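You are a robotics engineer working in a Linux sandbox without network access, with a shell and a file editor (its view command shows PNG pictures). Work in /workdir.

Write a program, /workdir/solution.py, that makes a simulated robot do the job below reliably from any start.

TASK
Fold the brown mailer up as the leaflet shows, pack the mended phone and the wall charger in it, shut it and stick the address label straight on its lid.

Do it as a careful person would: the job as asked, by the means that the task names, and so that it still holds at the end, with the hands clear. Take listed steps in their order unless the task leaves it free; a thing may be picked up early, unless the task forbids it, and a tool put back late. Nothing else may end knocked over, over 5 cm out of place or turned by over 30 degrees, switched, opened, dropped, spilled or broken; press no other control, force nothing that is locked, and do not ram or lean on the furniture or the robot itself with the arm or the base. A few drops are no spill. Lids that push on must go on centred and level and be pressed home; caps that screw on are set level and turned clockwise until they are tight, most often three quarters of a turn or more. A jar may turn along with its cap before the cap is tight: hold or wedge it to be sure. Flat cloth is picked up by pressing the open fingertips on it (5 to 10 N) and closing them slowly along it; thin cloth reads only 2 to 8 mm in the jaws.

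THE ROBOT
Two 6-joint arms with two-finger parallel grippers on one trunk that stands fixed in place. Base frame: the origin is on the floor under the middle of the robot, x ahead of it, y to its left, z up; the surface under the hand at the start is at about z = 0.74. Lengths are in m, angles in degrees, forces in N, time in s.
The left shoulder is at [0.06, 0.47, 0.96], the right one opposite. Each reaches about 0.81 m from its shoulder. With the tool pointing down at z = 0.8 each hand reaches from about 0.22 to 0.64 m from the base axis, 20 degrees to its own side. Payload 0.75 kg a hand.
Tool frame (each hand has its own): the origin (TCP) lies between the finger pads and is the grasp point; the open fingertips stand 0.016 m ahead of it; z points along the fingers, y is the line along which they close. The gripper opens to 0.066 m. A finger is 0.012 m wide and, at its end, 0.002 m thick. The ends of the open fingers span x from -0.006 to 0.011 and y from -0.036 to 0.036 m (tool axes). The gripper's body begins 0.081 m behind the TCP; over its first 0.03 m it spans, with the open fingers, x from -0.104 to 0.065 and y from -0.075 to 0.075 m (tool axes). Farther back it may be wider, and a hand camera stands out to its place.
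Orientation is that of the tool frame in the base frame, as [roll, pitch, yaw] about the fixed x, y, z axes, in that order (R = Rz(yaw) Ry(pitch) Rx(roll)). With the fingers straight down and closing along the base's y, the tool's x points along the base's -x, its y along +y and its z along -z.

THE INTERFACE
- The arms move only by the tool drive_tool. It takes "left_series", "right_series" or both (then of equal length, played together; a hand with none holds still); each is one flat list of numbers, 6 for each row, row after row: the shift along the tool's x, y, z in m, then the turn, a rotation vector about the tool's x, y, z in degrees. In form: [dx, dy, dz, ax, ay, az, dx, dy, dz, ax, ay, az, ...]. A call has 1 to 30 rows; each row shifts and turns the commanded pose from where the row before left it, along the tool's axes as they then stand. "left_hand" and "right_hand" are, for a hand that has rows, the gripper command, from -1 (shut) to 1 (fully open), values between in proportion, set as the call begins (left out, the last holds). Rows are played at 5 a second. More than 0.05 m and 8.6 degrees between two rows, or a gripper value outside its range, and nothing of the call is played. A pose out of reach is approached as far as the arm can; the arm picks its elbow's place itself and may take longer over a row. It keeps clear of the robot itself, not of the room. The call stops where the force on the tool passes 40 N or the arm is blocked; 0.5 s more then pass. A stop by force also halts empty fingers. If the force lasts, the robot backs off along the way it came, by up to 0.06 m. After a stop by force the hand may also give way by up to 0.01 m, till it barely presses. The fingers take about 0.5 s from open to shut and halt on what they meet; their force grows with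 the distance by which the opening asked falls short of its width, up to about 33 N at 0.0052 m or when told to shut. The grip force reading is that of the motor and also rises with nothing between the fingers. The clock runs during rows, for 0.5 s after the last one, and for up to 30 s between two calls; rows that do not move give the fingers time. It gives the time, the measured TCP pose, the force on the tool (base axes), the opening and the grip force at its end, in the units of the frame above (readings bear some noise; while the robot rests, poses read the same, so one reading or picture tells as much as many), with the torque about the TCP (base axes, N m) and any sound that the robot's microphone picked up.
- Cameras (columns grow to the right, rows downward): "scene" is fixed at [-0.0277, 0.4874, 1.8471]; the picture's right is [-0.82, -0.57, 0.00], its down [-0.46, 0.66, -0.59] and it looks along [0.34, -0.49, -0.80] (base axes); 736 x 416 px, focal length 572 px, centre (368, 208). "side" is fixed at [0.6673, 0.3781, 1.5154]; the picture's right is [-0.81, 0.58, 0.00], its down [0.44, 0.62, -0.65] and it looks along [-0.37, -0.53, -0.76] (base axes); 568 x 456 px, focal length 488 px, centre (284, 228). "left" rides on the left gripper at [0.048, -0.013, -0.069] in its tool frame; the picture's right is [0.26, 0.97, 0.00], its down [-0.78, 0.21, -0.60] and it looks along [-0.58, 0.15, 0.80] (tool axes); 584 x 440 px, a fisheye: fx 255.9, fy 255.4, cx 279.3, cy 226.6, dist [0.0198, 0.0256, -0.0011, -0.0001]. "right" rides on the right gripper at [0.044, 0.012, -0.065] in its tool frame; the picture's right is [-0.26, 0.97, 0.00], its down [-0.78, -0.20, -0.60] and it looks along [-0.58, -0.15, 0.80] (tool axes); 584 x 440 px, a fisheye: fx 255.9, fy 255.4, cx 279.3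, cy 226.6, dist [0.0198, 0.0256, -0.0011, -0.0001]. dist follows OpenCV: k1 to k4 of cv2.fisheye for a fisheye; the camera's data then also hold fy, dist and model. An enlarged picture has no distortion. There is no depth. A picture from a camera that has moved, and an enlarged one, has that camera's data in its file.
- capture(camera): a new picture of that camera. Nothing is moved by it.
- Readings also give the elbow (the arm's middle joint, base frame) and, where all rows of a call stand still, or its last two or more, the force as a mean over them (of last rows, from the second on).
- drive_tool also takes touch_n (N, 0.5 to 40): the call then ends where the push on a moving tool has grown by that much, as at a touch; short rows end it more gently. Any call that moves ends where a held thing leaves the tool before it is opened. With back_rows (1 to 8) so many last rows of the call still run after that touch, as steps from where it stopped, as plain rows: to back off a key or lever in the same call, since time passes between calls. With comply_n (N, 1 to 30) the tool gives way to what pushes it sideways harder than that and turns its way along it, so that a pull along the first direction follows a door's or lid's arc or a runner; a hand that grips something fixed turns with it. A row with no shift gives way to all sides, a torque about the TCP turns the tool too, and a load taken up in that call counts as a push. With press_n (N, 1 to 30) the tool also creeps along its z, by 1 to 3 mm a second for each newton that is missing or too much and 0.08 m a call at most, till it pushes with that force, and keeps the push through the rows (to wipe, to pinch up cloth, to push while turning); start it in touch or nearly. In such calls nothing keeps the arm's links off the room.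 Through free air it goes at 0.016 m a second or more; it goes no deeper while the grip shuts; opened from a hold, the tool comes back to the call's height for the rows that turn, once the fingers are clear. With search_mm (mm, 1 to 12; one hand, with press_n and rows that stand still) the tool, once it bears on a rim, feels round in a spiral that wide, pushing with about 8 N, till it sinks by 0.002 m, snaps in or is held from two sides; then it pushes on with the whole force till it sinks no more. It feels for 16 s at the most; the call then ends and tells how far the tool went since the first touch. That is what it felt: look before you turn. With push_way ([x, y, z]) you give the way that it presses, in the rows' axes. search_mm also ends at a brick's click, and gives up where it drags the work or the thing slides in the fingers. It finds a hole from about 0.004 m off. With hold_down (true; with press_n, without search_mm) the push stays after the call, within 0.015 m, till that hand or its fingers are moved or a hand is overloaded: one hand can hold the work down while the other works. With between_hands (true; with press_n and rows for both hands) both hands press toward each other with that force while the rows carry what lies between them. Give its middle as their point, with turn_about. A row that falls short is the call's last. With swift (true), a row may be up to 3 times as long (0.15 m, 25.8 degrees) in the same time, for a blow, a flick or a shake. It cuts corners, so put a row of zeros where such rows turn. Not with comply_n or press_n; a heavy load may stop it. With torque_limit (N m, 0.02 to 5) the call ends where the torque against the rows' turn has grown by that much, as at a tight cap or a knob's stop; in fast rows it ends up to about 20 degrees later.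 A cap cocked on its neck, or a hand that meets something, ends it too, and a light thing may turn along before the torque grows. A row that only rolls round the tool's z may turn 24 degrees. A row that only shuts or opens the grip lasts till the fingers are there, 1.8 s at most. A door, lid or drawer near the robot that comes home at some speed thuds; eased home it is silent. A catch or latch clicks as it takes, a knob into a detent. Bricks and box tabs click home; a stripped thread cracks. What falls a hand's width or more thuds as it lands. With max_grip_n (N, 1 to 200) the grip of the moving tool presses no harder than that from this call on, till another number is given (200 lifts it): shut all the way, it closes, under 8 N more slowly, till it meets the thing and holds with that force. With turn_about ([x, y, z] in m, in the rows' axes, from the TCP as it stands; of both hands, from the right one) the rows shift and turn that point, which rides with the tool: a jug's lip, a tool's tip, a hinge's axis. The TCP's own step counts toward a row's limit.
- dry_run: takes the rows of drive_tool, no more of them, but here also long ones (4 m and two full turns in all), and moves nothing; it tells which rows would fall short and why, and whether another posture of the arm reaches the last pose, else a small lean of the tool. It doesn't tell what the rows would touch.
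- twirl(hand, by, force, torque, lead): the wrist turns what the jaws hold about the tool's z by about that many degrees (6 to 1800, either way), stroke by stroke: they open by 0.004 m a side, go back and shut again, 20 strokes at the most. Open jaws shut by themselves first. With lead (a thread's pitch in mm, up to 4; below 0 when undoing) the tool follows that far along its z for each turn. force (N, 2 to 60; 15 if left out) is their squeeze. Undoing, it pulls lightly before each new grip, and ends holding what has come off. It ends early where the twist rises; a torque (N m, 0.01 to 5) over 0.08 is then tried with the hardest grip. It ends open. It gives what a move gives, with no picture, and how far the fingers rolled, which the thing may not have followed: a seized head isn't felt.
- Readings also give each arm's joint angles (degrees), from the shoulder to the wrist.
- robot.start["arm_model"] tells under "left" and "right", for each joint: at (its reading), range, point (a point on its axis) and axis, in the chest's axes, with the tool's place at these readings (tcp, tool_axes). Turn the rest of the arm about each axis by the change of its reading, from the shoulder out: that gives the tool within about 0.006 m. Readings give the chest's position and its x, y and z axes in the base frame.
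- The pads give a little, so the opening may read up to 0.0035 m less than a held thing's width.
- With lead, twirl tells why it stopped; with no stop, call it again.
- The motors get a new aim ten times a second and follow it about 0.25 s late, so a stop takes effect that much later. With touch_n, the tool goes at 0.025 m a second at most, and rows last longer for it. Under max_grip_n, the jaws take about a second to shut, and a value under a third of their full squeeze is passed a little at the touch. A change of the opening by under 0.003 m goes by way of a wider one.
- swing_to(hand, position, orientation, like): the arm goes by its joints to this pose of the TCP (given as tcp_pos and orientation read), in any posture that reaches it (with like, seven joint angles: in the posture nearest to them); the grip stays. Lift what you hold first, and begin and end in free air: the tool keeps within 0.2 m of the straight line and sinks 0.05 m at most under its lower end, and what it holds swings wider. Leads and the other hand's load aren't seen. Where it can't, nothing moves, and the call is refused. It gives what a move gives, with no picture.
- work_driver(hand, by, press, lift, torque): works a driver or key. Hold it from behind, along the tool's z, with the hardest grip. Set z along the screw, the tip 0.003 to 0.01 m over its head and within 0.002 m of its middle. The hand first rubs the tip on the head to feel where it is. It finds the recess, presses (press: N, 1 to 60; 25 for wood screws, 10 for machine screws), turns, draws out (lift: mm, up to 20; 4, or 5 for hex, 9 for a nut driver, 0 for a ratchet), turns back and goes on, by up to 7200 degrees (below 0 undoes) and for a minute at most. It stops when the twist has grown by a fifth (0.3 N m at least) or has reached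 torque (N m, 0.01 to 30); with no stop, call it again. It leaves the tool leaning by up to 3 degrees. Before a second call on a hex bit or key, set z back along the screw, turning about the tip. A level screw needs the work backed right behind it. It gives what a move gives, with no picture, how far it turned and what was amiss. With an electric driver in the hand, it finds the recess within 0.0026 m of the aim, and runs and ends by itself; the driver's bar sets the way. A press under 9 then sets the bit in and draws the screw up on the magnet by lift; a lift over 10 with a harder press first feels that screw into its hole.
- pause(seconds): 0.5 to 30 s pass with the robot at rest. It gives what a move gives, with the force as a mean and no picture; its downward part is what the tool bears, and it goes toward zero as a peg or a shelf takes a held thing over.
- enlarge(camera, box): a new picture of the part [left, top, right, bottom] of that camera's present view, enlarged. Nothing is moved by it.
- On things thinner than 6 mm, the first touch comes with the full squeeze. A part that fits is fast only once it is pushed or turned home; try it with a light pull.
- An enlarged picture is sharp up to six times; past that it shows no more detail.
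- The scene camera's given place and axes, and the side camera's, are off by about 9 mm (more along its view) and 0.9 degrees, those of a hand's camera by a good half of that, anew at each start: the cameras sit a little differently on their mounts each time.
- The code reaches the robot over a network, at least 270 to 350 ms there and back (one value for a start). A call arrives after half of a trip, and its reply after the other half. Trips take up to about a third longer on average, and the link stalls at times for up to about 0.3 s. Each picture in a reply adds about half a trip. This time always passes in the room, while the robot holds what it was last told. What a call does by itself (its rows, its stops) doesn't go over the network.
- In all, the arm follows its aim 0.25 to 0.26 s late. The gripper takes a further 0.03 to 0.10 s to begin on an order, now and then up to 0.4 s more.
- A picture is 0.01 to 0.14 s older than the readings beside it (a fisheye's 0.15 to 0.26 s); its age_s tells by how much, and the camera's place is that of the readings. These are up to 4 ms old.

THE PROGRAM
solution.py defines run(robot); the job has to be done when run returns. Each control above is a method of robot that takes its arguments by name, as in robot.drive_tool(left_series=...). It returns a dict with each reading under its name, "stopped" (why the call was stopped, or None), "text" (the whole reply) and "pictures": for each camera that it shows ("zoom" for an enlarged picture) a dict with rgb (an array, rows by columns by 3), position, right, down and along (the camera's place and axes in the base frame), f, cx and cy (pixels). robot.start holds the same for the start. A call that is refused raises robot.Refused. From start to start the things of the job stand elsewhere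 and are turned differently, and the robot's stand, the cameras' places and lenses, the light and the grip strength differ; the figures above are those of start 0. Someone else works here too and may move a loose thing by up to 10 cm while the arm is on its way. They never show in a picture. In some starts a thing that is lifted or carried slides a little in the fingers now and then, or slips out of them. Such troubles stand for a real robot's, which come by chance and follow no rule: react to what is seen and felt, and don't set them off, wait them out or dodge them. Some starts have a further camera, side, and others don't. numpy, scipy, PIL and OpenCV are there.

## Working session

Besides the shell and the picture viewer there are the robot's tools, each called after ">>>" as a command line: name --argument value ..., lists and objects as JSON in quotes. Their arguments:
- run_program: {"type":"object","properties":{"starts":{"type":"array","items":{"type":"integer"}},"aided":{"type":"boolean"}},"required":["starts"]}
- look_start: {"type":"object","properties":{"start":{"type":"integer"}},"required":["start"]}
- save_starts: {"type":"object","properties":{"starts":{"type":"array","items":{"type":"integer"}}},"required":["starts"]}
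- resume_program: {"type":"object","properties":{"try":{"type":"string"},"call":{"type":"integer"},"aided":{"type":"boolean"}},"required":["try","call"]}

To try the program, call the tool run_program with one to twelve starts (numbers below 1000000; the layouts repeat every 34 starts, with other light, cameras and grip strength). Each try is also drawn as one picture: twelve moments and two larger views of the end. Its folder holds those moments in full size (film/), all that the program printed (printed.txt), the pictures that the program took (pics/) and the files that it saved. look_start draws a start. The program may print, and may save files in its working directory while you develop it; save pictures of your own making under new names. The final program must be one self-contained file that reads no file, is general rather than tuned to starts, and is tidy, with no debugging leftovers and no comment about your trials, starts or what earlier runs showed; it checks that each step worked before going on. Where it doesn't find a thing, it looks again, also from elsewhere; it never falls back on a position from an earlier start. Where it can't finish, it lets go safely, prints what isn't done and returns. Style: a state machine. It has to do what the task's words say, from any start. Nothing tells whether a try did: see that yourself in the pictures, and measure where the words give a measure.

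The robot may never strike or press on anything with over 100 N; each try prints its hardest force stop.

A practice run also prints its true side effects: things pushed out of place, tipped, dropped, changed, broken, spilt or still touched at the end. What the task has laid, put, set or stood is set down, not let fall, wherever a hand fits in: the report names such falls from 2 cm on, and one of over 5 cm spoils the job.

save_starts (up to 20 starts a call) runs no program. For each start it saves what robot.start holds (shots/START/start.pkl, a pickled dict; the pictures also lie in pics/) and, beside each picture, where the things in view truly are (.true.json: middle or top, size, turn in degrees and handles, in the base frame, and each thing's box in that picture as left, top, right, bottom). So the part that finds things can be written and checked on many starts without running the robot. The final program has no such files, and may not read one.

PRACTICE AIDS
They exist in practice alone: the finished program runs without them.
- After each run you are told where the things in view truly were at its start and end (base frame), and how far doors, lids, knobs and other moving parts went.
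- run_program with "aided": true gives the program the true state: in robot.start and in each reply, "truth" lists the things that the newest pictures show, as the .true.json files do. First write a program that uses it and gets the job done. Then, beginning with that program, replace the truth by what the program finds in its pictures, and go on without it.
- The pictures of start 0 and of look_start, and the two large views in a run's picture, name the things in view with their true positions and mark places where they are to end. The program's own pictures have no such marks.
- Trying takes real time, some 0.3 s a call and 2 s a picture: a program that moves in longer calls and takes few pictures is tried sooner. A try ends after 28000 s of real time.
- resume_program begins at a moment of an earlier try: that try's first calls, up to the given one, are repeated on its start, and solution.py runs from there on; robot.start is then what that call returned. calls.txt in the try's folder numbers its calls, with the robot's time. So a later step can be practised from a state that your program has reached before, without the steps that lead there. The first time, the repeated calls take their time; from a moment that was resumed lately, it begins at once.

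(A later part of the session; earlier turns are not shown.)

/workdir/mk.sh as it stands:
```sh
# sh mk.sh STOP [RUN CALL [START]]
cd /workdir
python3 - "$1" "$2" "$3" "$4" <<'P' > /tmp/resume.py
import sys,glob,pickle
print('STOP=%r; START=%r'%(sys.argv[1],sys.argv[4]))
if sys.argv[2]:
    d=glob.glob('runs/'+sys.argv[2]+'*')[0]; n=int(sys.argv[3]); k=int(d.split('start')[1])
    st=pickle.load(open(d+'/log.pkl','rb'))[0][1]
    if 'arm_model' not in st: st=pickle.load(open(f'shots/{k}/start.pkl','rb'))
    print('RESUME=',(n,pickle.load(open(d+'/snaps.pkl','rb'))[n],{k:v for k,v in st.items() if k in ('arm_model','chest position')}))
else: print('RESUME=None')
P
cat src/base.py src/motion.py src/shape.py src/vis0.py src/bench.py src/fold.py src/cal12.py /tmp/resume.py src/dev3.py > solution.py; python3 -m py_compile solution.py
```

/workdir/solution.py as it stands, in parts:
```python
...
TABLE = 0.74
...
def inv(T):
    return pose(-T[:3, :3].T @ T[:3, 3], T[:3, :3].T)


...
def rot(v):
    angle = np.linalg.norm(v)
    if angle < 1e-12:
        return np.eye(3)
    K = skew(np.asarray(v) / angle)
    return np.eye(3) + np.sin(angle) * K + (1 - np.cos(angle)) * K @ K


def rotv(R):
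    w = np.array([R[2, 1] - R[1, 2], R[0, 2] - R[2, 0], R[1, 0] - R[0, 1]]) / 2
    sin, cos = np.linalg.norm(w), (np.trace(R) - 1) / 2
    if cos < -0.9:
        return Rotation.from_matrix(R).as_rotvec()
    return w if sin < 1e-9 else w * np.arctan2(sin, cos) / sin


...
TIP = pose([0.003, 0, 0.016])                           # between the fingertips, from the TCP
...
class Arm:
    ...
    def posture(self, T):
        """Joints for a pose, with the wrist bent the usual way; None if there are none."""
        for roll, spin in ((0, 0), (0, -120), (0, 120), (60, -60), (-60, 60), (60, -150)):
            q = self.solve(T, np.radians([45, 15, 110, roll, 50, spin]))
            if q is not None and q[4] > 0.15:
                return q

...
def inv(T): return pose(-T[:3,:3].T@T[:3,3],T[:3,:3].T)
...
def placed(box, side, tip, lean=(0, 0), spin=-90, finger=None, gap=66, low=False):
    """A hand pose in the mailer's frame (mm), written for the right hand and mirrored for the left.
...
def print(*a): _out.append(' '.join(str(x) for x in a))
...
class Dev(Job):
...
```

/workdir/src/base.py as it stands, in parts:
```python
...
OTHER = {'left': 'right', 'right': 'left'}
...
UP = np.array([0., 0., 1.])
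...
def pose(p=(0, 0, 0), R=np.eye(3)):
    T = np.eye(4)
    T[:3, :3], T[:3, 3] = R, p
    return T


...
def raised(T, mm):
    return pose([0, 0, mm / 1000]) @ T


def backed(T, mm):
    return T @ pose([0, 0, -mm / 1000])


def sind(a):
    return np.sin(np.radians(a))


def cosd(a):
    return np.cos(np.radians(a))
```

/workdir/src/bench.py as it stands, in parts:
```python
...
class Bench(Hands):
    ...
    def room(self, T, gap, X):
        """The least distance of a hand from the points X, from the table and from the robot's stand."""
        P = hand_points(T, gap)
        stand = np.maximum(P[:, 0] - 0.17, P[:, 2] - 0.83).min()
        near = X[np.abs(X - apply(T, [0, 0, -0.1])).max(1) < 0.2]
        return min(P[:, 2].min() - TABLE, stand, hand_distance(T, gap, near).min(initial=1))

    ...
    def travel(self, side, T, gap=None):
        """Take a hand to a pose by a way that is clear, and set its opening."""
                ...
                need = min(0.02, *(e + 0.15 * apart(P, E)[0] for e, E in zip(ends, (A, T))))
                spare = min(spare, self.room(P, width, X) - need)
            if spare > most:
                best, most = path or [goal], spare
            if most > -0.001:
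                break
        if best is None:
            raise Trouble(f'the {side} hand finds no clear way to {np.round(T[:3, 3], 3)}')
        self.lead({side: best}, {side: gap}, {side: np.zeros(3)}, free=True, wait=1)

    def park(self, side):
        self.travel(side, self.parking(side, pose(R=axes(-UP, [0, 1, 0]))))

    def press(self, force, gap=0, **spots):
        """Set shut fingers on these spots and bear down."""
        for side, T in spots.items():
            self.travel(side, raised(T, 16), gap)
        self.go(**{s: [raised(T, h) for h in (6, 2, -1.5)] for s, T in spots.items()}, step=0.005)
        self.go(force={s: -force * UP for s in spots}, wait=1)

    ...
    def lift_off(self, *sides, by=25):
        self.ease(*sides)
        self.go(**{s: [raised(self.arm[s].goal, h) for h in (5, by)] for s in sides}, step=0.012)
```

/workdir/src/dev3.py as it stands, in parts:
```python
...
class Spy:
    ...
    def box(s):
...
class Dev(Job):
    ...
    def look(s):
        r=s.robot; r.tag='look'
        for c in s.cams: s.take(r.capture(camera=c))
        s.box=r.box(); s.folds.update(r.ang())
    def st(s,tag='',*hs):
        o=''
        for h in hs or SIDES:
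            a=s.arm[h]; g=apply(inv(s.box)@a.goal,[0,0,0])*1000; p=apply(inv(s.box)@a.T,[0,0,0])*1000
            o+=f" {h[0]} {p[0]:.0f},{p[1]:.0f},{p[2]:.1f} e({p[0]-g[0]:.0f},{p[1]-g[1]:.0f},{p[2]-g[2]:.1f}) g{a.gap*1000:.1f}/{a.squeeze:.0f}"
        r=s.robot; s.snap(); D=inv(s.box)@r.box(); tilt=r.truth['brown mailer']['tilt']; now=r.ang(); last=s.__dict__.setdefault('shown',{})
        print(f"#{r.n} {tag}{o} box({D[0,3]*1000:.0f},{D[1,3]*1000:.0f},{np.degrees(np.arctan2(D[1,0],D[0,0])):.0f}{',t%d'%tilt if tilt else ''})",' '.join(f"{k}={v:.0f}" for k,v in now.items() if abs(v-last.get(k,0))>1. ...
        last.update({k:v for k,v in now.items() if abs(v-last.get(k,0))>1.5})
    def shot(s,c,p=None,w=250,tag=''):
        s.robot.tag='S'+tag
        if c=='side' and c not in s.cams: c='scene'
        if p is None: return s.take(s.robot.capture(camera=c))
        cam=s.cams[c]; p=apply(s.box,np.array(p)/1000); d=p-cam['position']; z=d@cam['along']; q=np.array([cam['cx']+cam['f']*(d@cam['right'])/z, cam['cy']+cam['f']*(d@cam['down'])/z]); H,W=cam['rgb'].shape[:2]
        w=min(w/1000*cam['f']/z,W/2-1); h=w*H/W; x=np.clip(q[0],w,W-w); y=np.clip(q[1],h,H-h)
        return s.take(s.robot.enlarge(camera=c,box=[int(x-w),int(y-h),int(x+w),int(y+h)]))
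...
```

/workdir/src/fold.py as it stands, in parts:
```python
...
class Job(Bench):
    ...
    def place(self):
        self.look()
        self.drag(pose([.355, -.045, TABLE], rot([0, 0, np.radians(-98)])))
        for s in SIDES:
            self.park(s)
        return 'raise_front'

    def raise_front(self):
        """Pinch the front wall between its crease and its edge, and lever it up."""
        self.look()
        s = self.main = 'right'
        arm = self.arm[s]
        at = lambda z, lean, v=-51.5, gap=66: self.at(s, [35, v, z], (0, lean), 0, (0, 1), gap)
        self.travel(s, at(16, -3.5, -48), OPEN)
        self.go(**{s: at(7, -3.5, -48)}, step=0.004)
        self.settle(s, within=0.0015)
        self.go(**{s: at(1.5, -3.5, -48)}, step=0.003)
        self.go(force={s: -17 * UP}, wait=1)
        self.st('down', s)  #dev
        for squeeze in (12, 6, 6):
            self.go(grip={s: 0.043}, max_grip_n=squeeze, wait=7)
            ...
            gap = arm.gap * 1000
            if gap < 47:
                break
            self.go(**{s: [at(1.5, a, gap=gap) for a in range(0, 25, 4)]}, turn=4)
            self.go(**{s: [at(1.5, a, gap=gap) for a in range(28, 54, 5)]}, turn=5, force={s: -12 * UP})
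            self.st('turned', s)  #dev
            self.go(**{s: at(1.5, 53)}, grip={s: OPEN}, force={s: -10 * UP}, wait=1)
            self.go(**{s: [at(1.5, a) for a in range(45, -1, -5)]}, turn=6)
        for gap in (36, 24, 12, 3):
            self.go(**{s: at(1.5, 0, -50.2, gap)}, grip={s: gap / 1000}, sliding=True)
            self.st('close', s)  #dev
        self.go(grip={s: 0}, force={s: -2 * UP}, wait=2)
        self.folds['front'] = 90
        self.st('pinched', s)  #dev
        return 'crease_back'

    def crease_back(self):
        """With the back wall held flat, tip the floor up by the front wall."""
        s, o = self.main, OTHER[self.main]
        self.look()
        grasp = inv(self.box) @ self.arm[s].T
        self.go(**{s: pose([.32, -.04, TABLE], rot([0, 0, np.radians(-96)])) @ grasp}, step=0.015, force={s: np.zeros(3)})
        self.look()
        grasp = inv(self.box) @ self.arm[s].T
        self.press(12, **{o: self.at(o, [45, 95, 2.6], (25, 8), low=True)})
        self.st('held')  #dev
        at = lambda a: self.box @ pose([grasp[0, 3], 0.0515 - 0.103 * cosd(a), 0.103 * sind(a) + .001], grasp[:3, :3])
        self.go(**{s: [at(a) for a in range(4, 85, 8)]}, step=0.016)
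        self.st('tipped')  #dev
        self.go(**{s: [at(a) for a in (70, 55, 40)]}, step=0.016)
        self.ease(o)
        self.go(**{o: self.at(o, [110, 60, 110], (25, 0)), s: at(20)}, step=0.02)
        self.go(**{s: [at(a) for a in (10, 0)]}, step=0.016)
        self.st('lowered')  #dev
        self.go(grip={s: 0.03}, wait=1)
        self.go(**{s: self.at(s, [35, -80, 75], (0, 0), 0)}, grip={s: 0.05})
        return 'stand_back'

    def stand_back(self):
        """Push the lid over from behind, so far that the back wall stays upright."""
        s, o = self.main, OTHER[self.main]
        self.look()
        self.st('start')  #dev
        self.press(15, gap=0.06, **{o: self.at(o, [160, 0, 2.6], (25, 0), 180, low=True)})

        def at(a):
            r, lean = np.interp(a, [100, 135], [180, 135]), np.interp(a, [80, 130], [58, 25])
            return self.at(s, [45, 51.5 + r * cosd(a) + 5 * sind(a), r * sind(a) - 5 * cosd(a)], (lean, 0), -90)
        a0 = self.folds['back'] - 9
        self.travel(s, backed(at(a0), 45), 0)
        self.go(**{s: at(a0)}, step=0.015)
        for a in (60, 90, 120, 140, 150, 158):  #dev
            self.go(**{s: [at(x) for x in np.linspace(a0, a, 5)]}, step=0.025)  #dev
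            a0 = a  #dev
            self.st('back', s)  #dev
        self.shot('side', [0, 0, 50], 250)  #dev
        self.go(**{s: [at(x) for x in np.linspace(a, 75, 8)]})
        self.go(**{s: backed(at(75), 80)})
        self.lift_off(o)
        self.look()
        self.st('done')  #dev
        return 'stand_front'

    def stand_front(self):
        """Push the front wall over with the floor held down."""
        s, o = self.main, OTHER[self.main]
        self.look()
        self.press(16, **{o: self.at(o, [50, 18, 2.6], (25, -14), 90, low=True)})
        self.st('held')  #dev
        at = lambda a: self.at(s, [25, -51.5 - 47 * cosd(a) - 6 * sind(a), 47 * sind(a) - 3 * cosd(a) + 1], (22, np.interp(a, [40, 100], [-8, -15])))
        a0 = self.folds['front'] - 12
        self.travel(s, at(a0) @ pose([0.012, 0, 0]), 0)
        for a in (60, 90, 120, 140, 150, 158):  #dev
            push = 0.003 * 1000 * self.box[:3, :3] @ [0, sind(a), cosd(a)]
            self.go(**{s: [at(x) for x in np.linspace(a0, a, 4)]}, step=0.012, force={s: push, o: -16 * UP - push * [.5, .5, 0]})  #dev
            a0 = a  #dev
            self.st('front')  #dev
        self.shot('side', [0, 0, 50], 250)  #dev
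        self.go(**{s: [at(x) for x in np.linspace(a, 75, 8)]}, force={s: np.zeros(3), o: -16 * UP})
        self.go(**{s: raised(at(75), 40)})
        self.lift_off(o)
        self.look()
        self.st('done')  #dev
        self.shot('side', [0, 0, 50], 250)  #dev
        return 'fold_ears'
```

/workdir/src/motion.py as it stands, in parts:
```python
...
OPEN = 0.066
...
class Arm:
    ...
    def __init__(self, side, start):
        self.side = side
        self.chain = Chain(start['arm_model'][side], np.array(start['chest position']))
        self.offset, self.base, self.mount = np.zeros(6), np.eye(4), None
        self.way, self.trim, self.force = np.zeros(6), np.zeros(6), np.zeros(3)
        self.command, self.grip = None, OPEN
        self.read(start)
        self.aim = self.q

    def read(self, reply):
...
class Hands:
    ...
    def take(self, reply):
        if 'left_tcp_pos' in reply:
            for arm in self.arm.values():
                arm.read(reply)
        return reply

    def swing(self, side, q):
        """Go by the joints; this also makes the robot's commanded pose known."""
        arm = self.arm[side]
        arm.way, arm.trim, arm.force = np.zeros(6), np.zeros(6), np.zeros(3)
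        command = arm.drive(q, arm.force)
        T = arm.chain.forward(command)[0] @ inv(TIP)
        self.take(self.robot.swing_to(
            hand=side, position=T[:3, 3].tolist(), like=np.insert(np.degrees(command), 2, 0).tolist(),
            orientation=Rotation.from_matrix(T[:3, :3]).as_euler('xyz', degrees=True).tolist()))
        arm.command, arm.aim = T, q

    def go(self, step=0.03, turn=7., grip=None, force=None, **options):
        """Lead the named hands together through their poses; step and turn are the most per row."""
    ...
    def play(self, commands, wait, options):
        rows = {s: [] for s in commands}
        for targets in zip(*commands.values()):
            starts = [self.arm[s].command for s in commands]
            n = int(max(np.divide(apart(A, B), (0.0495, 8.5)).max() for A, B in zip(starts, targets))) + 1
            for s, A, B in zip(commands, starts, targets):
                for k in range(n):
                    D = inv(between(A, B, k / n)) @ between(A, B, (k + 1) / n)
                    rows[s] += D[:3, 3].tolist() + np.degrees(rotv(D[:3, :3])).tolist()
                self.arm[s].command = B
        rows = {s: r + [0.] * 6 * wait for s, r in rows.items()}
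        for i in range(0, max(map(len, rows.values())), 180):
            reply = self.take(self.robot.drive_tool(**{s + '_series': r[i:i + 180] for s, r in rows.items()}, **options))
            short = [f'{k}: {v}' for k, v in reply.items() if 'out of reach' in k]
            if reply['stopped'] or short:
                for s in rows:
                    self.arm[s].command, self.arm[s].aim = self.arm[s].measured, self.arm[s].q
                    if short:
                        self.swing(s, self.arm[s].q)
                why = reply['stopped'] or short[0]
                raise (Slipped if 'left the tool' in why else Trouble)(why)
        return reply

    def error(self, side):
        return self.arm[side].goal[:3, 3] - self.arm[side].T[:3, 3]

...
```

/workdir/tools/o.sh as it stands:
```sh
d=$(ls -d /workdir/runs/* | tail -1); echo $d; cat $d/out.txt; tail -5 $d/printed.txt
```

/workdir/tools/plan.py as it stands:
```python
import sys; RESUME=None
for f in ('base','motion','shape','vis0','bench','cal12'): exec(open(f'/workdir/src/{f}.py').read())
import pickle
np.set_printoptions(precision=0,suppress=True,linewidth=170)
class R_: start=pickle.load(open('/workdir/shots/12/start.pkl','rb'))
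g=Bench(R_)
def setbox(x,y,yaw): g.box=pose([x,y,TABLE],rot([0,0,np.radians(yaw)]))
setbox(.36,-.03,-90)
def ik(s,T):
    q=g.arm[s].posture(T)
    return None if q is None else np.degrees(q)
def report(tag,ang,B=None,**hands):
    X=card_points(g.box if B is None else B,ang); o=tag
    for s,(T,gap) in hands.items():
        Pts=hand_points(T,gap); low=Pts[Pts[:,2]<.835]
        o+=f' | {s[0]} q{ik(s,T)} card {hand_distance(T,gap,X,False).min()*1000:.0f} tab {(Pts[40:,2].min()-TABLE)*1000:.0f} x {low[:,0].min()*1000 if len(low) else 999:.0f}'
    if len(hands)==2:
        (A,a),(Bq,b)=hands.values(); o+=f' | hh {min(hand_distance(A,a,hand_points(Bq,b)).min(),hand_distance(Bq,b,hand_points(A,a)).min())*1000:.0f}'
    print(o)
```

View /workdir/view/a.png

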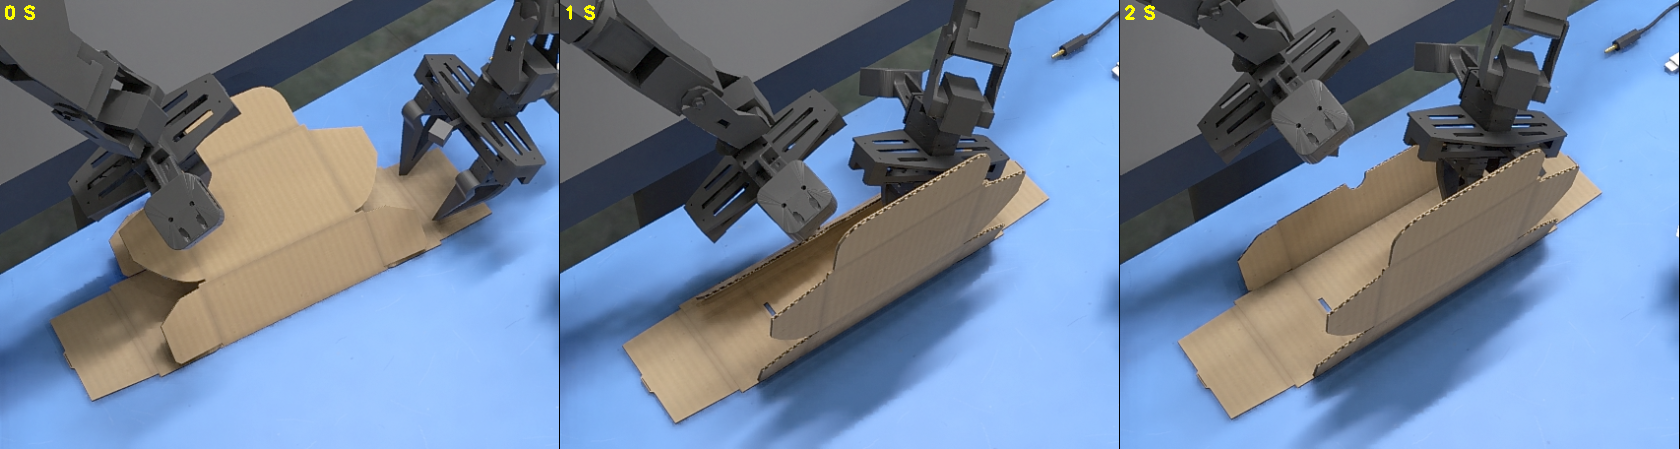

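```bash
cd /workdir
python3 - <<'E'
s=open('src/fold.py').read()
a=s.index('    def stand_back(self):')
s=s[:a].replace("return 'stand_back'","return 'stand_front'")+'''    def stand_front(self):
        """Push the front wall over with the floor held down."""
        s, o = self.main, OTHER[self.main]
        self.look()
        self.press(16, **{o: self.at(o, [42, 32, 2.6], (22, 0), -90, low=True)})
        self.st('held')  #dev
        at = lambda a: self.at(s, [25, -51.5 - 47 * cosd(a) - 6 * sind(a), 47 * sind(a) - 3 * cosd(a) + 1], (22, np.interp(a, [40, 100], [-8, -15])))
        a0 = self.folds['front'] - 12
        self.travel(s, at(a0) @ pose([0.012, 0, 0]), 0)
        for a in (90, 120, 140, 150, 160):  #dev
            push = 2.5 * self.box[:3, :3] @ [0, sind(a), cosd(a)]
            self.go(**{s: [at(x) for x in np.linspace(a0, a, 4)]}, step=0.012, force={s: push, o: -16 * UP - push * [.3, .3, 0]})  #dev
            a0 = a  #dev
            self.st('front')  #dev
        self.shot('side', [0, 0, 50], 250)  #dev
        self.go(**{s: [at(x) for x in np.linspace(a, 75, 8)]}, force={s: np.zeros(3), o: -16 * UP})
        self.go(**{s: raised(at(75), 40)})
        self.lift_off(o)
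        return 'stand_back'

    def stand_back(self):
        """Push the lid over from behind, so far that the back wall stays upright."""
        s, o = self.main, OTHER[self.main]
        self.look()
        self.st('start')  #dev
        self.press(15, gap=0.06, **{o: self.at(o, [160, 0, 2.6], (25, 0), 180, low=True)})

        def at(a):
            r, lean = np.interp(a, [85, 140], [180, 70]), np.interp(a, [70, 125], [58, 20])
            return self.at(s, [np.interp(a, [85, 140], [45, 10]), 51.5 + r * cosd(a) + 6 * sind(a), r * sind(a) - 3 * cosd(a)], (lean, np.interp(a, [70, 110], [0, 10])), -90)
        a0 = self.folds['back'] - 9
        self.travel(s, backed(at(a0), 45), 0)
        self.go(**{s: at(a0)}, step=0.015)
        for a in (90, 120, 140, 150, 160):  #dev
            self.go(**{s: [at(x) for x in np.linspace(a0, a, 7)]}, step=0.025)  #dev
            a0 = a  #dev
            self.look()  #dev
            self.st('back', s)  #dev
        self.shot('side', [0, 0, 50], 250)  #dev
        self.go(**{s: [at(x) for x in np.linspace(a, 72, 12)]})
        self.go(**{s: backed(at(72), 80)})
        self.lift_off(o)
        self.look()
        self.st('done')  #dev
        self.shot('side', [0, 0, 50], 250)  #dev
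        return 'fold_ears'
'''
s=s.replace('''        for gap in (36, 24, 12, 3):
            self.go(**{s: at(1.5, 0, -50.2, gap)}, grip={s: gap / 1000}, sliding=True)
            self.st('close', s)  #dev
        self.go(grip={s: 0}, force={s: -2 * UP}, wait=2)
''','''        for gap in (36, 24, 12, 3):
            self.go(**{s: at(1.5, 0, -50.2, gap)})
            self.close(s, gap / 1000)
            self.st('close', s)  #dev
        self.close(s, 0, wait=4)
        self.go(force={s: -2 * UP})
''')
open('src/fold.py','w').write(s)
s=open('src/motion.py').read()
s=s.replace('''    def error(self, side):''','''    def close(self, side, gap, most=200, wait=2):
        """Set a hand's opening while it stands still."""
        self.arm[side].grip = gap
        self.take(self.robot.drive_tool(**{side + '_series': [0.] * 6 * wait, side + '_hand': 2 * gap / OPEN - 1}, max_grip_n=most))
        return self.arm[side].gap

    def error(self, side):''')
s=s.replace('''                    self.arm[s].command, self.arm[s].aim = self.arm[s].measured, self.arm[s].q
''','''                    self.arm[s].command, self.arm[s].aim = self.arm[s].measured, self.arm[s].q
                    self.arm[s].unsure = True
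''').replace("        arm.command, arm.aim = T, q\n","        arm.command, arm.aim, arm.unsure = T, q, False\n").replace("self.command, self.grip = None, OPEN","self.command, self.unsure, self.grip = None, True, OPEN")
open('src/motion.py','w').write(s)
s=open('src/bench.py').read()
s=s.replace('''{side: np.zeros(3)}, free=True, wait=1)
''','''{side: np.zeros(3)}, free=True, wait=1)
        if arm.unsure:
            self.swing(side, arm.aim)
''')
open('src/bench.py','w').write(s)
E
sh mk.sh fold_ears 028 32 >/dev/null; sh mk.sh fold_ears 028 14
```

```text
(no output)
```

>>> resume_program --try "runs/028_start12" --call 14 --aided true

```text
start 12: the program ran to its end; ended at 36 s after 10 calls; force stops 0; side effects: none; picture: runs/031_start12/film.png
truly, at the start (base frame, m): brown mailer middle [0.332, -0.066, 0.741], turned -85.0 degrees; mended phone middle [0.288, -0.341, 0.748], turned -37.0 degrees; brown mailer inside top [0.336, -0.066, 0.743], turned -85.0 degrees; wall charger middle [0.555, -0.262, 0.749], turned -54.0 degrees; address label middle [0.515, 0.187, 0.815], turned -56.0 degrees; brown mailer left outer wall middle [0.321, 0.051, 0.741], turned to -0.0 degrees (shut 90.0, open 0.0); brown mailer left wall top middle [0.318, 0.084, 0.741], turned to -0.0 degrees (shut 90.0, open 0.0); brown mailer left back ear middle [0.401, 0.048, 0.741], turned to 0.0 degrees (shut 90.0, open 0.0); brown mailer left inner wall middle [0.315, 0.116, 0.741], turned to -0.0 degrees (shut 90.0, open 0.0); brown mailer left front ear middle [0.243, 0.034, 0.741], turned to -0.0 degrees (shut 90.0, open 0.0); brown mailer left lid wing middle [0.483, 0.046, 0.741], turned to 0.0 degrees (shut 90.0, open 0.0); brown mailer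 back wall middle [0.412, -0.059, 0.741], turned to -0.0 degrees (shut 90.0, open 0.0); brown mailer front wall middle [0.251, -0.073, 0.741], turned to 0.0 degrees (shut 90.0, open 0.0); brown mailer right inner wall middle [0.348, -0.248, 0.741], turned to -0.0 degrees (shut 90.0, open 0.0); brown mailer right wall top middle [0.345, -0.217, 0.741], turned to -0.0 degrees (shut 90.0, open 0.0); brown mailer right outer wall middle [0.342, -0.184, 0.741], turned to -0.0 degrees (shut 90.0, open 0.0)
truly, at the end (base frame, m): brown mailer middle [0.352, -0.05, 0.742], turned -96.0 degrees; mended phone middle [0.288, -0.341, 0.748], turned -37.0 degrees; brown mailer inside top [0.356, -0.05, 0.743], turned -96.0 degrees; wall charger middle [0.555, -0.262, 0.749], turned -54.0 degrees; address label middle [0.515, 0.187, 0.815], turned -56.0 degrees; brown mailer front wall middle [0.272, -0.041, 0.742], turned to 0.1 degrees (shut 90.0, open 0.0); brown mailer right front ear middle [0.261, -0.148, 0.742], turned to 0.1 degrees (shut 90.0, open 0.0); brown mailer right outer wall middle [0.339, -0.167, 0.741], turned to -0.0 degrees (shut 90.0, open 0.0); brown mailer left front ear middle [0.285, 0.066, 0.742], turned to 0.0 degrees (shut 90.0, open 0.0); brown mailer right wall top middle [0.336, -0.199, 0.742], turned to 0.2 degrees (shut 90.0, open 0.0); brown mailer back wall middle [0.433, -0.058, 0.741], turned to 0.0 degrees (shut 90.0, open 0.0); brown mailer right inner wall middle [0.332, -0.231, 0.742], turned to 0.0 degrees (shut 90.0, open 0.0); brown mailer left outer wall middle [0.365, 0.068, 0.742], turned to -0.0 degrees (shut 90.0, open 0.0); brown mailer right back ear middle [0.42, -0.165, 0.742], turned to 0.0 degrees (shut 90.0, open 0.0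); black plug middle [0.261, 0.322, 0.746], turned 180.0 degrees; brown mailer left wall top middle [0.369, 0.1, 0.742], turned to 0.3 degrees (shut 90.0, open 0.0)
truly, parts that move: brown mailer left outer wall turns from 90 (shut) to 0 (open) degrees: -0 at the start, -0 to -0 on the way, -0 at the end; brown mailer left wall top turns from 90 (shut) to 0 (open) degrees: -0 at the start, -0 to 0.3 on the way, 0.3 at the end; brown mailer left back ear turns from 90 (shut) to 0 (open) degrees: 0 at the start, 0 to 0.1 on the way, 0.1 at the end; brown mailer left inner wall turns from 90 (shut) to 0 (open) degrees: -0 at the start, -0 to -0 on the way, 0 at the end; brown mailer left front ear turns from 90 (shut) to 0 (open) degrees: -0 at the start, -0 to -0 on the way, 0 at the end; brown mailer left lid wing turns from 90 (shut) to 0 (open) degrees: 0 at the start, 0 to 0 on the way, 0 at the end; brown mailer back wall turns from 90 (shut) to 0 (open) degrees: -0 at the start, -0 to -0 on the way, 0 at the end; brown mailer front wall turns from 90 (shut) to 0 (open) degrees: 0 at the start, 0 to 0.1 on the way, 0.1 at the end
```

```bash
cd /workdir; sh tools/o.sh; python3 tools/mont.py - : 3 560 0.7
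```

```text
/workdir/runs/031_start12
== #14 raise_front
UP}, wait=1)
    ~~~~~~~^^^^^^^^^^^^^^^^^^^^^^^^^^^^^
  File "solution.py", line 256, in go
    return self.lead({s: self.arm[s].along(path) for s, path in paths.items()}, grip, force, **options)
           ~~~~~~~~~^^^^^^^^^^^^^^^^^^^^^^^^^^^^^^^^^^^^^^^^^^^^^^^^^^^^^^^^^^^^^^^^^^^^^^^^^^^^^^^^^^^
  File "solution.py", line 277, in lead
    return self.play(commands, wait, options)
           ~~~~~~~~~^^^^^^^^^^^^^^^^^^^^^^^^^
  File "solution.py", line 306, in play
    raise (Slipped if 'left the tool' in why else Trouble)(why)
<run_path>.Trouble: right hand out of reach, approached as far as the arm can: row 1 (row 1: the arm would meet the robot's body; short by 0.007 m and 1.0 degrees)
Traceback (most recent call last):
  File "/workdir/tools/mont.py", line 20, in <module>
    montage([(255*(P[i][2]['rgb']/255)**gam).astype(np.uint8) for i in idx],cols,w,tags=[f'{i} {P[i][0]}' for i in idx]); print(len(P))
    ~~~~~~~^^^^^^^^^^^^^^^^^^^^^^^^^^^^^^^^^^^^^^^^^^^^^^^^^^^^^^^^^^^^^^^^^^^^^^^^^^^^^^^^^^^^^^^^^^^^^^^^^^^^^^^^^^^^^
  File "/workdir/tools/mont.py", line 7, in montage
    h=h or int(max(w*i.shape[0]/i.shape[1] for i in ims)); cells=[]
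               ~~~^^^^^^^^^^^^^^^^^^^^^^^^^^^^^^^^^^^^^^
ValueError: max() iterable argument is empty
```

```bash
cd /workdir; cat > /tmp/probe.py <<'E'
def probe(self):
    import re
    s='right'; arm=self.arm[s]; B=pose([0,0,TABLE],rot([0,0,-np.pi/2])); out=[]
    for spin in (0,-90,180,90):
      for gap in (0,66):
        self.swing(s,arm.posture(placed(B,s,[120,330,150],(0,0),spin))); self.close(s,gap/1000,wait=4)
        for lean in ((0,0),(0,-20),(0,20),(30,0)):
          row=[]
          for z in (-30,0,30,60,90,120):
            for u in ((80,250) if z==0 and lean==(0,0) else (80,)):
              A=placed(B,s,[u,340,z],lean,spin)@inv(TIP); E=placed(B,s,[u,100,z],lean,spin)@inv(TIP)
              rows=[]
              for D in (inv(arm.command)@A,inv(A)@E): rows+=D[:3,3].tolist()+np.degrees(rotv(D[:3,:3])).tolist()
              r=self.robot.dry_run(right_series=rows); t=r['text']
              if not out: print(t[:900])
              m=re.findall(r'row (\d+): ([^;]*); short by ([\d.]+)',t); out.append((spin,gap,lean,u,z,m,t))
              row.append(' '.join(f'{a}{"B" if "body" in b else "?"}{float(c)*1000+100:.0f}' for a,b,c in m) or '-')
          print(spin,gap,lean,row)
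    pickle.dump(out,open('probe.pkl','wb'))
Dev.probe=probe
E
sh mk.sh x 028 14 probe; cat /tmp/probe.py >> solution.py
```

```text
(no output)
```

>>> resume_program --try "runs/028_start12" --call 14

```text
start 12: the program ran to its end; ended at 115 s after 216 calls; force stops 0; side effects: none; picture: runs/032_start12/film.png
truly, at the start (base frame, m): brown mailer middle [0.332, -0.066, 0.741], turned -85.0 degrees; mended phone middle [0.288, -0.341, 0.748], turned -37.0 degrees; brown mailer inside top [0.336, -0.066, 0.743], turned -85.0 degrees; wall charger middle [0.555, -0.262, 0.749], turned -54.0 degrees; address label middle [0.515, 0.187, 0.815], turned -56.0 degrees; brown mailer left outer wall middle [0.321, 0.051, 0.741], turned to -0.0 degrees (shut 90.0, open 0.0); brown mailer left wall top middle [0.318, 0.084, 0.741], turned to -0.0 degrees (shut 90.0, open 0.0); brown mailer left back ear middle [0.401, 0.048, 0.741], turned to 0.0 degrees (shut 90.0, open 0.0); brown mailer left inner wall middle [0.315, 0.116, 0.741], turned to -0.0 degrees (shut 90.0, open 0.0); brown mailer left front ear middle [0.243, 0.034, 0.741], turned to -0.0 degrees (shut 90.0, open 0.0); brown mailer left lid wing middle [0.483, 0.046, 0.741], turned to 0.0 degrees (shut 90.0, open 0.0); brown mailer back wall middle [0.412, -0.059, 0.741], turned to -0.0 degrees (shut 90.0, open 0.0); brown mailer front wall middle [0.251, -0.073, 0.741], turned to 0.0 degrees (shut 90.0, open 0.0); brown mailer right inner wall middle [0.348, -0.248, 0.741], turned to -0.0 degrees (shut 90.0, open 0.0); brown mailer right wall top middle [0.345, -0.217, 0.741], turned to -0.0 degrees (shut 90.0, open 0.0); brown mailer right outer wall middle [0.342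, -0.184, 0.741], turned to -0.0 degrees (shut 90.0, open 0.0)
truly, at the end (base frame, m): brown mailer middle [0.352, -0.05, 0.742], turned -96.0 degrees; mended phone middle [0.288, -0.341, 0.748], turned -37.0 degrees; brown mailer inside top [0.356, -0.05, 0.743], turned -96.0 degrees; wall charger middle [0.555, -0.262, 0.749], turned -54.0 degrees; address label middle [0.515, 0.187, 0.815], turned -56.0 degrees; brown mailer right outer wall middle [0.339, -0.167, 0.741], turned to -0.0 degrees (shut 90.0, open 0.0); brown mailer right front ear middle [0.261, -0.148, 0.742], turned to 0.1 degrees (shut 90.0, open 0.0); brown mailer right wall top middle [0.336, -0.199, 0.742], turned to 0.2 degrees (shut 90.0, open 0.0); brown mailer front wall middle [0.272, -0.041, 0.742], turned to 0.1 degrees (shut 90.0, open 0.0); brown mailer right back ear middle [0.42, -0.165, 0.742], turned to 0.0 degrees (shut 90.0, open 0.0); brown mailer right inner wall middle [0.332, -0.231, 0.742], turned to 0.0 degrees (shut 90.0, open 0.0); black plug middle [0.261, 0.322, 0.746], turned 180.0 degrees; brown mailer back wall middle [0.433, -0.058, 0.741], turned to 0.0 degrees (shut 90.0, open 0.0); white plug middle [0.316, 0.357, 0.744], turned 180.0 degrees; brown mailer left inner wall middle [0.372, 0.132, 0.742], turned to 0.0 degrees (shut 90.0, open 0.0); yellow plug middle [0.361, 0.384, 0.746], turned 180.0 degrees
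truly, parts that move: brown mailer left outer wall turns from 90 (shut) to 0 (open) degrees: -0 at the start, -0 to -0 on the way, -0 at the end; brown mailer left wall top turns from 90 (shut) to 0 (open) degrees: -0 at the start, -0 to 0.3 on the way, 0.3 at the end; brown mailer left back ear turns from 90 (shut) to 0 (open) degrees: 0 at the start, 0 to 0 on the way, 0 at the end; brown mailer left inner wall turns from 90 (shut) to 0 (open) degrees: -0 at the start, -0 to -0 on the way, 0 at the end; brown mailer left front ear turns from 90 (shut) to 0 (open) degrees: -0 at the start, -0 to -0 on the way, 0 at the end; brown mailer left lid wing turns from 90 (shut) to 0 (open) degrees: 0 at the start, 0 to 0 on the way, 0 at the end; brown mailer back wall turns from 90 (shut) to 0 (open) degrees: -0 at the start, -0 to -0 on the way, 0 at the end; brown mailer front wall turns from 90 (shut) to 0 (open) degrees: 0 at the start, 0 to 0.1 on the way, 0.1 at the end
```

```bash
cd /workdir; sh tools/o.sh
```

```text
/workdir/runs/032_start12
== #14 probe
right hand would fall short: row 2 (row 2: the arm would meet the robot's body; short by 0.155 m and 0.0 degrees; no clear posture reaches the last pose from here)
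0 0 (0, 0) ['2B255', '2B255', '2B253', '2B205', '2B195', '2B183', '-']
0 0 (0, -20) ['2B289', '2B289', '2B282', '2B214', '2B186', '-']
0 0 (0, 20) ['2B218', '2B183', '2B182', '2B182', '2B180', '-']
0 0 (30, 0) ['2B255', '2B255', '2B205', '2B200', '2B185', '-']
0 66 (0, 0) ['2B255', '2B255', '2B253', '2B238', '2B229', '2B216', '-']
0 66 (0, -20) ['2B289', '2B289', '2B282', '2B255', '2B228', '-']
0 66 (0, 20) ['2B218', '2B215', '2B216', '2B214', '2B149', '-']
0 66 (30, 0) ['2B255', '2B255', '2B238', '2B234', '2B218', '-']
-90 0 (0, 0) ['2B240', '2B237', '2B239', '2B204', '2B190', '2B186', '-']
-90 0 (0, -20) ['2B271', '2B271', '2B262', '2B208', '2B190', '-']
-90 0 (0, 20) ['2B202', '2B180', '2B185', '2B185', '2B185', '-']
-90 0 (30, 0) ['2B240', '2B240', '2B203', '2B197', '2B186', '-']
-90 66 (0, 0) ['2B240', '2B237', '2B239', '2B204', '2B190', '2B186', '-']
-90 66 (0, -20) ['2B271', '2B271', '2B262', '2B208', '2B190', '-']
-90 66 (0, 20) ['2B202', '2B180', '2B185', '2B185', '2B185', '-']
-90 66 (30, 0) ['2B240', '2B240', '2B203', '2B203', '2B191', '-']
180 0 (0, 0) ['2B255', '2B255', '2B253', '2B204', '2B195', '2B181', '-']
180 0 (0, -20) ['2?342', '2?328', '2?306', '2?292', '2?270', '2?256']
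180 0 (0, 20) ['2B218', '2B183', '2B182', '2B182', '2B180', '-']
180 0 (30, 0) ['2B255', '2B255', '2B250', '2B202', '2B185', '-']
180 66 (0, 0) ['2B255', '2B255', '2B253', '2B238', '2B229', '2B216', '-']
180 66 (0, -20) ['2?342', '2?328', '2?306', '2?292', '2?270', '2?256']
180 66 (0, 20) ['2B218', '2B215', '2B216', '2B214', '2B149', '-']
180 66 (30, 0) ['2B255', '2B255', '2B250', '2B236', '2B218', '-']
90 0 (0, 0) ['2B292', '2B208', '2B208', '2B208', '2B196', '2B186', '-']
90 0 (0, -20) ['2B334', '2B334', '2B258', '2B216', '2B190', '-']
90 0 (0, 20) ['2B185', '2B185', '2B183', '2B183', '2B183', '-']
90 0 (30, 0) ['1?124', '1?111', '2?340', '2B203', '2B186', '-']
90 66 (0, 0) ['2B292', '2B208', '2B208', '2B208', '2B196', '2B186', '-']
90 66 (0, -20) ['2B334', '2B334', '2B258', '2B216', '2B190', '-']
90 66 (0, 20) ['2B185', '2B185', '2B183', '2B183', '2B183', '-']
90 66 (30, 0) ['1?124', '1?111', '2?340', '2B208', '2B197', '-']
== #230 None {}
```

```bash
cd /workdir
sed -i 's/np.maximum(P\[:, 0\] - 0.17, P\[:, 2\] - 0.83)/np.maximum(P[:, 0] - 0.18, P[:, 2] - 0.862)/' src/bench.py; sed -i 's/Pts\[:,2\]<.835/Pts[:,2]<.862/' tools/plan.py
sed -i 's/pose(\[.355, -.045, TABLE\]/pose([.368, -.05, TABLE]/; s/np.radians(-98)\]/np.radians(-103)]/; s/\[35, v, z\]/[28, v, z]/' src/fold.py; sh mk.sh fold_ears 028 2
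```

```text
(no output)
```

>>> resume_program --try "runs/028_start12" --call 2 --aided true

```text
start 12: the program ran to its end; ended at 73 s after 35 calls; force stops 0; side effects: rp mailer is still touched; rp mailer front is still touched; picture: runs/033_start12/film.png
truly, at the start (base frame, m): brown mailer middle [0.332, -0.066, 0.741], turned -85.0 degrees; mended phone middle [0.288, -0.341, 0.748], turned -37.0 degrees; brown mailer inside top [0.336, -0.066, 0.743], turned -85.0 degrees; wall charger middle [0.555, -0.262, 0.749], turned -54.0 degrees; address label middle [0.515, 0.187, 0.815], turned -56.0 degrees; brown mailer left outer wall middle [0.321, 0.051, 0.741], turned to -0.0 degrees (shut 90.0, open 0.0); brown mailer left wall top middle [0.318, 0.084, 0.741], turned to -0.0 degrees (shut 90.0, open 0.0); brown mailer left back ear middle [0.401, 0.048, 0.741], turned to 0.0 degrees (shut 90.0, open 0.0); brown mailer left inner wall middle [0.315, 0.116, 0.741], turned to -0.0 degrees (shut 90.0, open 0.0); brown mailer left front ear middle [0.243, 0.034, 0.741], turned to -0.0 degrees (shut 90.0, open 0.0); brown mailer left lid wing middle [0.483, 0.046, 0.741], turned to 0.0 degrees (shut 90.0, open 0.0); brown mailer back wall middle [0.412, -0.059, 0.741], turned to -0.0 degrees (shut 90.0, open 0.0); brown mailer front wall middle [0.251, -0.073, 0.741], turned to 0.0 degrees (shut 90.0, open 0.0); brown mailer right inner wall middle [0.348, -0.248, 0.741], turned to -0.0 degrees (shut 90.0, open 0.0); brown mailer right wall top middle [0.345, -0.217, 0.741], turned to -0.0 degrees (shut 90.0, open 0.0); brown mailer right outer wall middle [0.342, -0.184, 0.741], turned to -0.0 degrees (shut 90.0, open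 0.0)
truly, at the end (base frame, m): brown mailer middle [0.356, -0.05, 0.741], turned -100.0 degrees; mended phone middle [0.288, -0.341, 0.748], turned -37.0 degrees; brown mailer inside top [0.36, -0.05, 0.743], turned -100.0 degrees; wall charger middle [0.555, -0.262, 0.749], turned -54.0 degrees; address label middle [0.515, 0.187, 0.815], turned -56.0 degrees; brown mailer front wall middle [0.284, -0.037, 0.761], turned to 40.9 degrees (shut 90.0, open 0.0); brown mailer right front ear middle [0.266, -0.143, 0.76], turned to 0.0 degrees (shut 90.0, open 0.0); brown mailer right outer wall middle [0.336, -0.166, 0.742], turned to 0.1 degrees (shut 90.0, open 0.0); brown mailer left front ear middle [0.303, 0.069, 0.76], turned to 0.1 degrees (shut 90.0, open 0.0); brown mailer right wall top middle [0.33, -0.198, 0.742], turned to 0.0 degrees (shut 90.0, open 0.0); brown mailer back wall middle [0.436, -0.064, 0.742], turned to -0.0 degrees (shut 90.0, open 0.0); brown mailer left outer wall middle [0.377, 0.067, 0.742], turned to 0.3 degrees (shut 90.0, open 0.0); brown mailer right inner wall middle [0.325, -0.23, 0.742], turned to -0.1 degrees (shut 90.0, open 0.0); brown mailer right back ear middle [0.416, -0.169, 0.742], turned to 0.1 degrees (shut 90.0, open 0.0); brown mailer left wall top middle [0.382, 0.099, 0.742], turned to 0.2 degrees (shut 90.0, open 0.0); black plug middle [0.261, 0.322, 0.746], turned 180.0 degrees
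truly, parts that move: brown mailer left outer wall turns from 90 (shut) to 0 (open) degrees: -0 at the start, -0 to 0.4 on the way, 0.3 at the end; brown mailer left wall top turns from 90 (shut) to 0 (open) degrees: -0 at the start, -0 to 0.3 on the way, 0.2 at the end; brown mailer left back ear turns from 90 (shut) to 0 (open) degrees: 0 at the start, 0 to 0.1 on the way, 0.1 at the end; brown mailer left inner wall turns from 90 (shut) to 0 (open) degrees: -0 at the start, -0 to -0 on the way, -0 at the end; brown mailer left front ear turns from 90 (shut) to 0 (open) degrees: -0 at the start, -0 to 0.1 on the way, 0.1 at the end; brown mailer left lid wing turns from 90 (shut) to 0 (open) degrees: 0 at the start, 0 to 0 on the way, 0 at the end; brown mailer back wall turns from 90 (shut) to 0 (open) degrees: -0 at the start, -0 to -0 on the way, -0 at the end; brown mailer front wall turns from 90 (shut) to 0 (open) degrees: 0 at the start, 0 to 71.3 on the way, 40.9 at the end
```

```bash
cd /workdir; sh tools/o.sh; python3 tools/mont.py - : 3 560 0.7
```

```text
/workdir/runs/033_start12
== #2 place
== #16 raise_front
#25 down r 30,-81,0.1 e(2,-0,0.6) g65.5/0 box(-0,-0,-0) 
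#26 squeezed r 30,-83,-0.3 e(2,-2,0.2) g60.5/10 box(-1,-3,-0) 
#28 turned r 30,-70,24.2 e(2,-0,-1.4) g55.8/10 box(-3,-1,1) front=51
#31 squeezed r 30,-84,1.2 e(2,1,-0.3) g52.6/8 box(-2,-5,1) front=21
#33 turned r 29,-71,22.6 e(1,-4,0.1) g50.9/6 box(-4,-5,2) front=71
#36 squeezed r 30,-84,1.2 e(2,1,-0.3) g43.2/2 box(-2,-11,0) front=39
  STOP stopped in row 1 (right hand): the held thing left the tool; the commanded pose is now the measured one
e_front
    self.go(**{s: at(1.5, 0, -50.2, gap)})
    ~~~~~~~^^^^^^^^^^^^^^^^^^^^^^^^^^^^^^^
  File "solution.py", line 256, in go
    return self.lead({s: self.arm[s].along(path) for s, path in paths.items()}, grip, force, **options)
           ~~~~~~~~~^^^^^^^^^^^^^^^^^^^^^^^^^^^^^^^^^^^^^^^^^^^^^^^^^^^^^^^^^^^^^^^^^^^^^^^^^^^^^^^^^^^
  File "solution.py", line 277, in lead
    return self.play(commands, wait, options)
           ~~~~~~~~~^^^^^^^^^^^^^^^^^^^^^^^^^
  File "solution.py", line 306, in play
    raise (Slipped if 'left the tool' in why else Trouble)(why)
<run_path>.Slipped: stopped in row 1 (right hand): the held thing left the tool; the commanded pose is now the measured one
Traceback (most recent call last):
  File "/workdir/tools/mont.py", line 20, in <module>
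    montage([(255*(P[i][2]['rgb']/255)**gam).astype(np.uint8) for i in idx],cols,w,tags=[f'{i} {P[i][0]}' for i in idx]); print(len(P))
    ~~~~~~~^^^^^^^^^^^^^^^^^^^^^^^^^^^^^^^^^^^^^^^^^^^^^^^^^^^^^^^^^^^^^^^^^^^^^^^^^^^^^^^^^^^^^^^^^^^^^^^^^^^^^^^^^^^^^
  File "/workdir/tools/mont.py", line 7, in montage
    h=h or int(max(w*i.shape[0]/i.shape[1] for i in ims)); cells=[]
               ~~~^^^^^^^^^^^^^^^^^^^^^^^^^^^^^^^^^^^^^^
ValueError: max() iterable argument is empty
```

```bash
cd /workdir; python3 - <<'E'
s=open('src/fold.py').read()
a=s.index('        for gap in (36, 24, 12, 3):'); b=s.index("        self.folds['front'] = 90")
s=s[:a]+'''        self.close(s, 0, 8, wait=8)
        self.st('close', s)  #dev
        self.close(s, 0)
        self.go(force={s: -2 * UP})
'''+s[b:]
open('src/fold.py','w').write(s)
E
sh mk.sh fold_ears 033 16
```

```text
(no output)
```

>>> resume_program --try "runs/033_start12" --call 16 --aided true

```text
start 12: the program ran to its end; ended at 66 s after 21 calls; force stops 0; side effects: none; picture: runs/034_start12/film.png
truly, at the start (base frame, m): brown mailer middle [0.332, -0.066, 0.741], turned -85.0 degrees; mended phone middle [0.288, -0.341, 0.748], turned -37.0 degrees; brown mailer inside top [0.336, -0.066, 0.743], turned -85.0 degrees; wall charger middle [0.555, -0.262, 0.749], turned -54.0 degrees; address label middle [0.515, 0.187, 0.815], turned -56.0 degrees; brown mailer left outer wall middle [0.321, 0.051, 0.741], turned to -0.0 degrees (shut 90.0, open 0.0); brown mailer left wall top middle [0.318, 0.084, 0.741], turned to -0.0 degrees (shut 90.0, open 0.0); brown mailer left back ear middle [0.401, 0.048, 0.741], turned to 0.0 degrees (shut 90.0, open 0.0); brown mailer left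 inner wall middle [0.315, 0.116, 0.741], turned to -0.0 degrees (shut 90.0, open 0.0); brown mailer left front ear middle [0.243, 0.034, 0.741], turned to -0.0 degrees (shut 90.0, open 0.0); brown mailer left lid wing middle [0.483, 0.046, 0.741], turned to 0.0 degrees (shut 90.0, open 0.0); brown mailer back wall middle [0.412, -0.059, 0.741], turned to -0.0 degrees (shut 90.0, open 0.0); brown mailer front wall middle [0.251, -0.073, 0.741], turned to 0.0 degrees (shut 90.0, open 0.0); brown mailer right inner wall middle [0.348, -0.248, 0.741], turned to -0.0 degrees (shut 90.0, open 0.0); brown mailer right wall top middle [0.345, -0.217, 0.741], turned to -0.0 degrees (shut 90.0, open 0.0); brown mailer right outer wall middle [0.342, -0.184, 0.741], turned to -0.0 degrees (shut 90.0, open 0.0)
truly, at the end (base frame, m): brown mailer middle [0.349, -0.053, 0.742], turned -101.0 degrees; mended phone middle [0.288, -0.341, 0.748], turned -37.0 degrees; brown mailer inside top [0.353, -0.054, 0.743], turned -101.0 degrees; wall charger middle [0.555, -0.262, 0.749], turned -54.0 degrees; address label middle [0.515, 0.187, 0.815], turned -56.0 degrees; brown mailer front wall middle [0.27, -0.038, 0.742], turned to 0.0 degrees (shut 90.0, open 0.0); brown mailer right front ear middle [0.251, -0.144, 0.742], turned to 0.1 degrees (shut 90.0, open 0.0); brown mailer left front ear middle [0.291, 0.067, 0.742], turned to 0.2 degrees (shut 90.0, open 0.0); brown mailer right outer wall middle [0.327, -0.169, 0.742], turned to 0.1 degrees (shut 90.0, open 0.0); brown mailer right wall top middle [0.321, -0.201, 0.742], turned to 0.2 degrees (shut 90.0, open 0.0); brown mailer left outer wall middle [0.371, 0.063, 0.742], turned to 0.1 degrees (shut 90.0, open 0.0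); brown mailer back wall middle [0.429, -0.069, 0.742], turned to -0.1 degrees (shut 90.0, open 0.0); brown mailer right inner wall middle [0.315, -0.233, 0.742], turned to -0.0 degrees (shut 90.0, open 0.0); brown mailer right back ear middle [0.407, -0.174, 0.742], turned to 0.0 degrees (shut 90.0, open 0.0); black plug middle [0.261, 0.322, 0.746], turned 180.0 degrees; brown mailer left wall top middle [0.378, 0.095, 0.742], turned to 0.3 degrees (shut 90.0, open 0.0)
truly, parts that move: brown mailer left outer wall turns from 90 (shut) to 0 (open) degrees: -0 at the start, -0 to 0.1 on the way, 0.1 at the end; brown mailer left wall top turns from 90 (shut) to 0 (open) degrees: -0 at the start, -0 to 0.4 on the way, 0.3 at the end; brown mailer left back ear turns from 90 (shut) to 0 (open) degrees: 0 at the start, 0 to 0.1 on the way, 0.1 at the end; brown mailer left inner wall turns from 90 (shut) to 0 (open) degrees: -0 at the start, -0 to -0 on the way, 0 at the end; brown mailer left front ear turns from 90 (shut) to 0 (open) degrees: -0 at the start, -0 to 0.2 on the way, 0.2 at the end; brown mailer left lid wing turns from 90 (shut) to 0 (open) degrees: 0 at the start, 0 to 0 on the way, 0 at the end; brown mailer back wall turns from 90 (shut) to 0 (open) degrees: -0 at the start, -0.1 to -0 on the way, -0.1 at the end; brown mailer front wall turns from 90 (shut) to 0 (open) degrees: 0 at the start, 0 to 0.1 on the way, 0 at the end
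```

```bash
cd /workdir; sh tools/o.sh; python3 tools/mont.py - : 3 560 0.7 2>&1 | tail -1
```

```text
/workdir/runs/034_start12
== #16 raise_front
#23 down r 28,-80,0.1 e(-0,1,0.6) g65.4/0 box(0,-0,0) 
#24 squeezed r 28,-81,-0.2 e(0,-0,0.3) g61.4/10 box(1,-2,0) 
#26 turned r 29,-64,18.6 e(1,6,-7.4) g41.2/0 box(1,-3,1) 
#29 squeezed r 31,-86,1.4 e(3,-1,-0.1) g43.0/0 box(2,-8,1) 
#30 close r 31,-85,1.3 e(3,-1,-0.2) g0.0/3 box(2,-15,-0) 
#32 pinched r 31,-86,1.3 e(3,-1,-0.2) g0.0/4 box(2,-15,-0) 
== #32 crease_back
y", line 823, in run
    job.snap(); print(f'== #{robot.n} {job.state}'); job.state=getattr(job,job.state)()
                                                               ~~~~~~~~~~~~~~~~~~~~~~^^
  File "solution.py", line 688, in crease_back
    self.press(12, **{o: self.at(o, [45, 95, 2.6], (25, 8), low=True)})
    ~~~~~~~~~~^^^^^^^^^^^^^^^^^^^^^^^^^^^^^^^^^^^^^^^^^^^^^^^^^^^^^^^^^
  File "solution.py", line 612, in press
    self.travel(side, raised(T, 16), gap)
    ~~~~~~~~~~~^^^^^^^^^^^^^^^^^^^^^^^^^^
  File "solution.py", line 575, in travel
    raise Trouble(f'the {side} hand cannot reach {np.round(T[:3, 3], 3)}')
<run_path>.Trouble: the left hand cannot reach [ 0.451 -0.027  0.76 ]

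ValueError: max() iterable argument is empty
```

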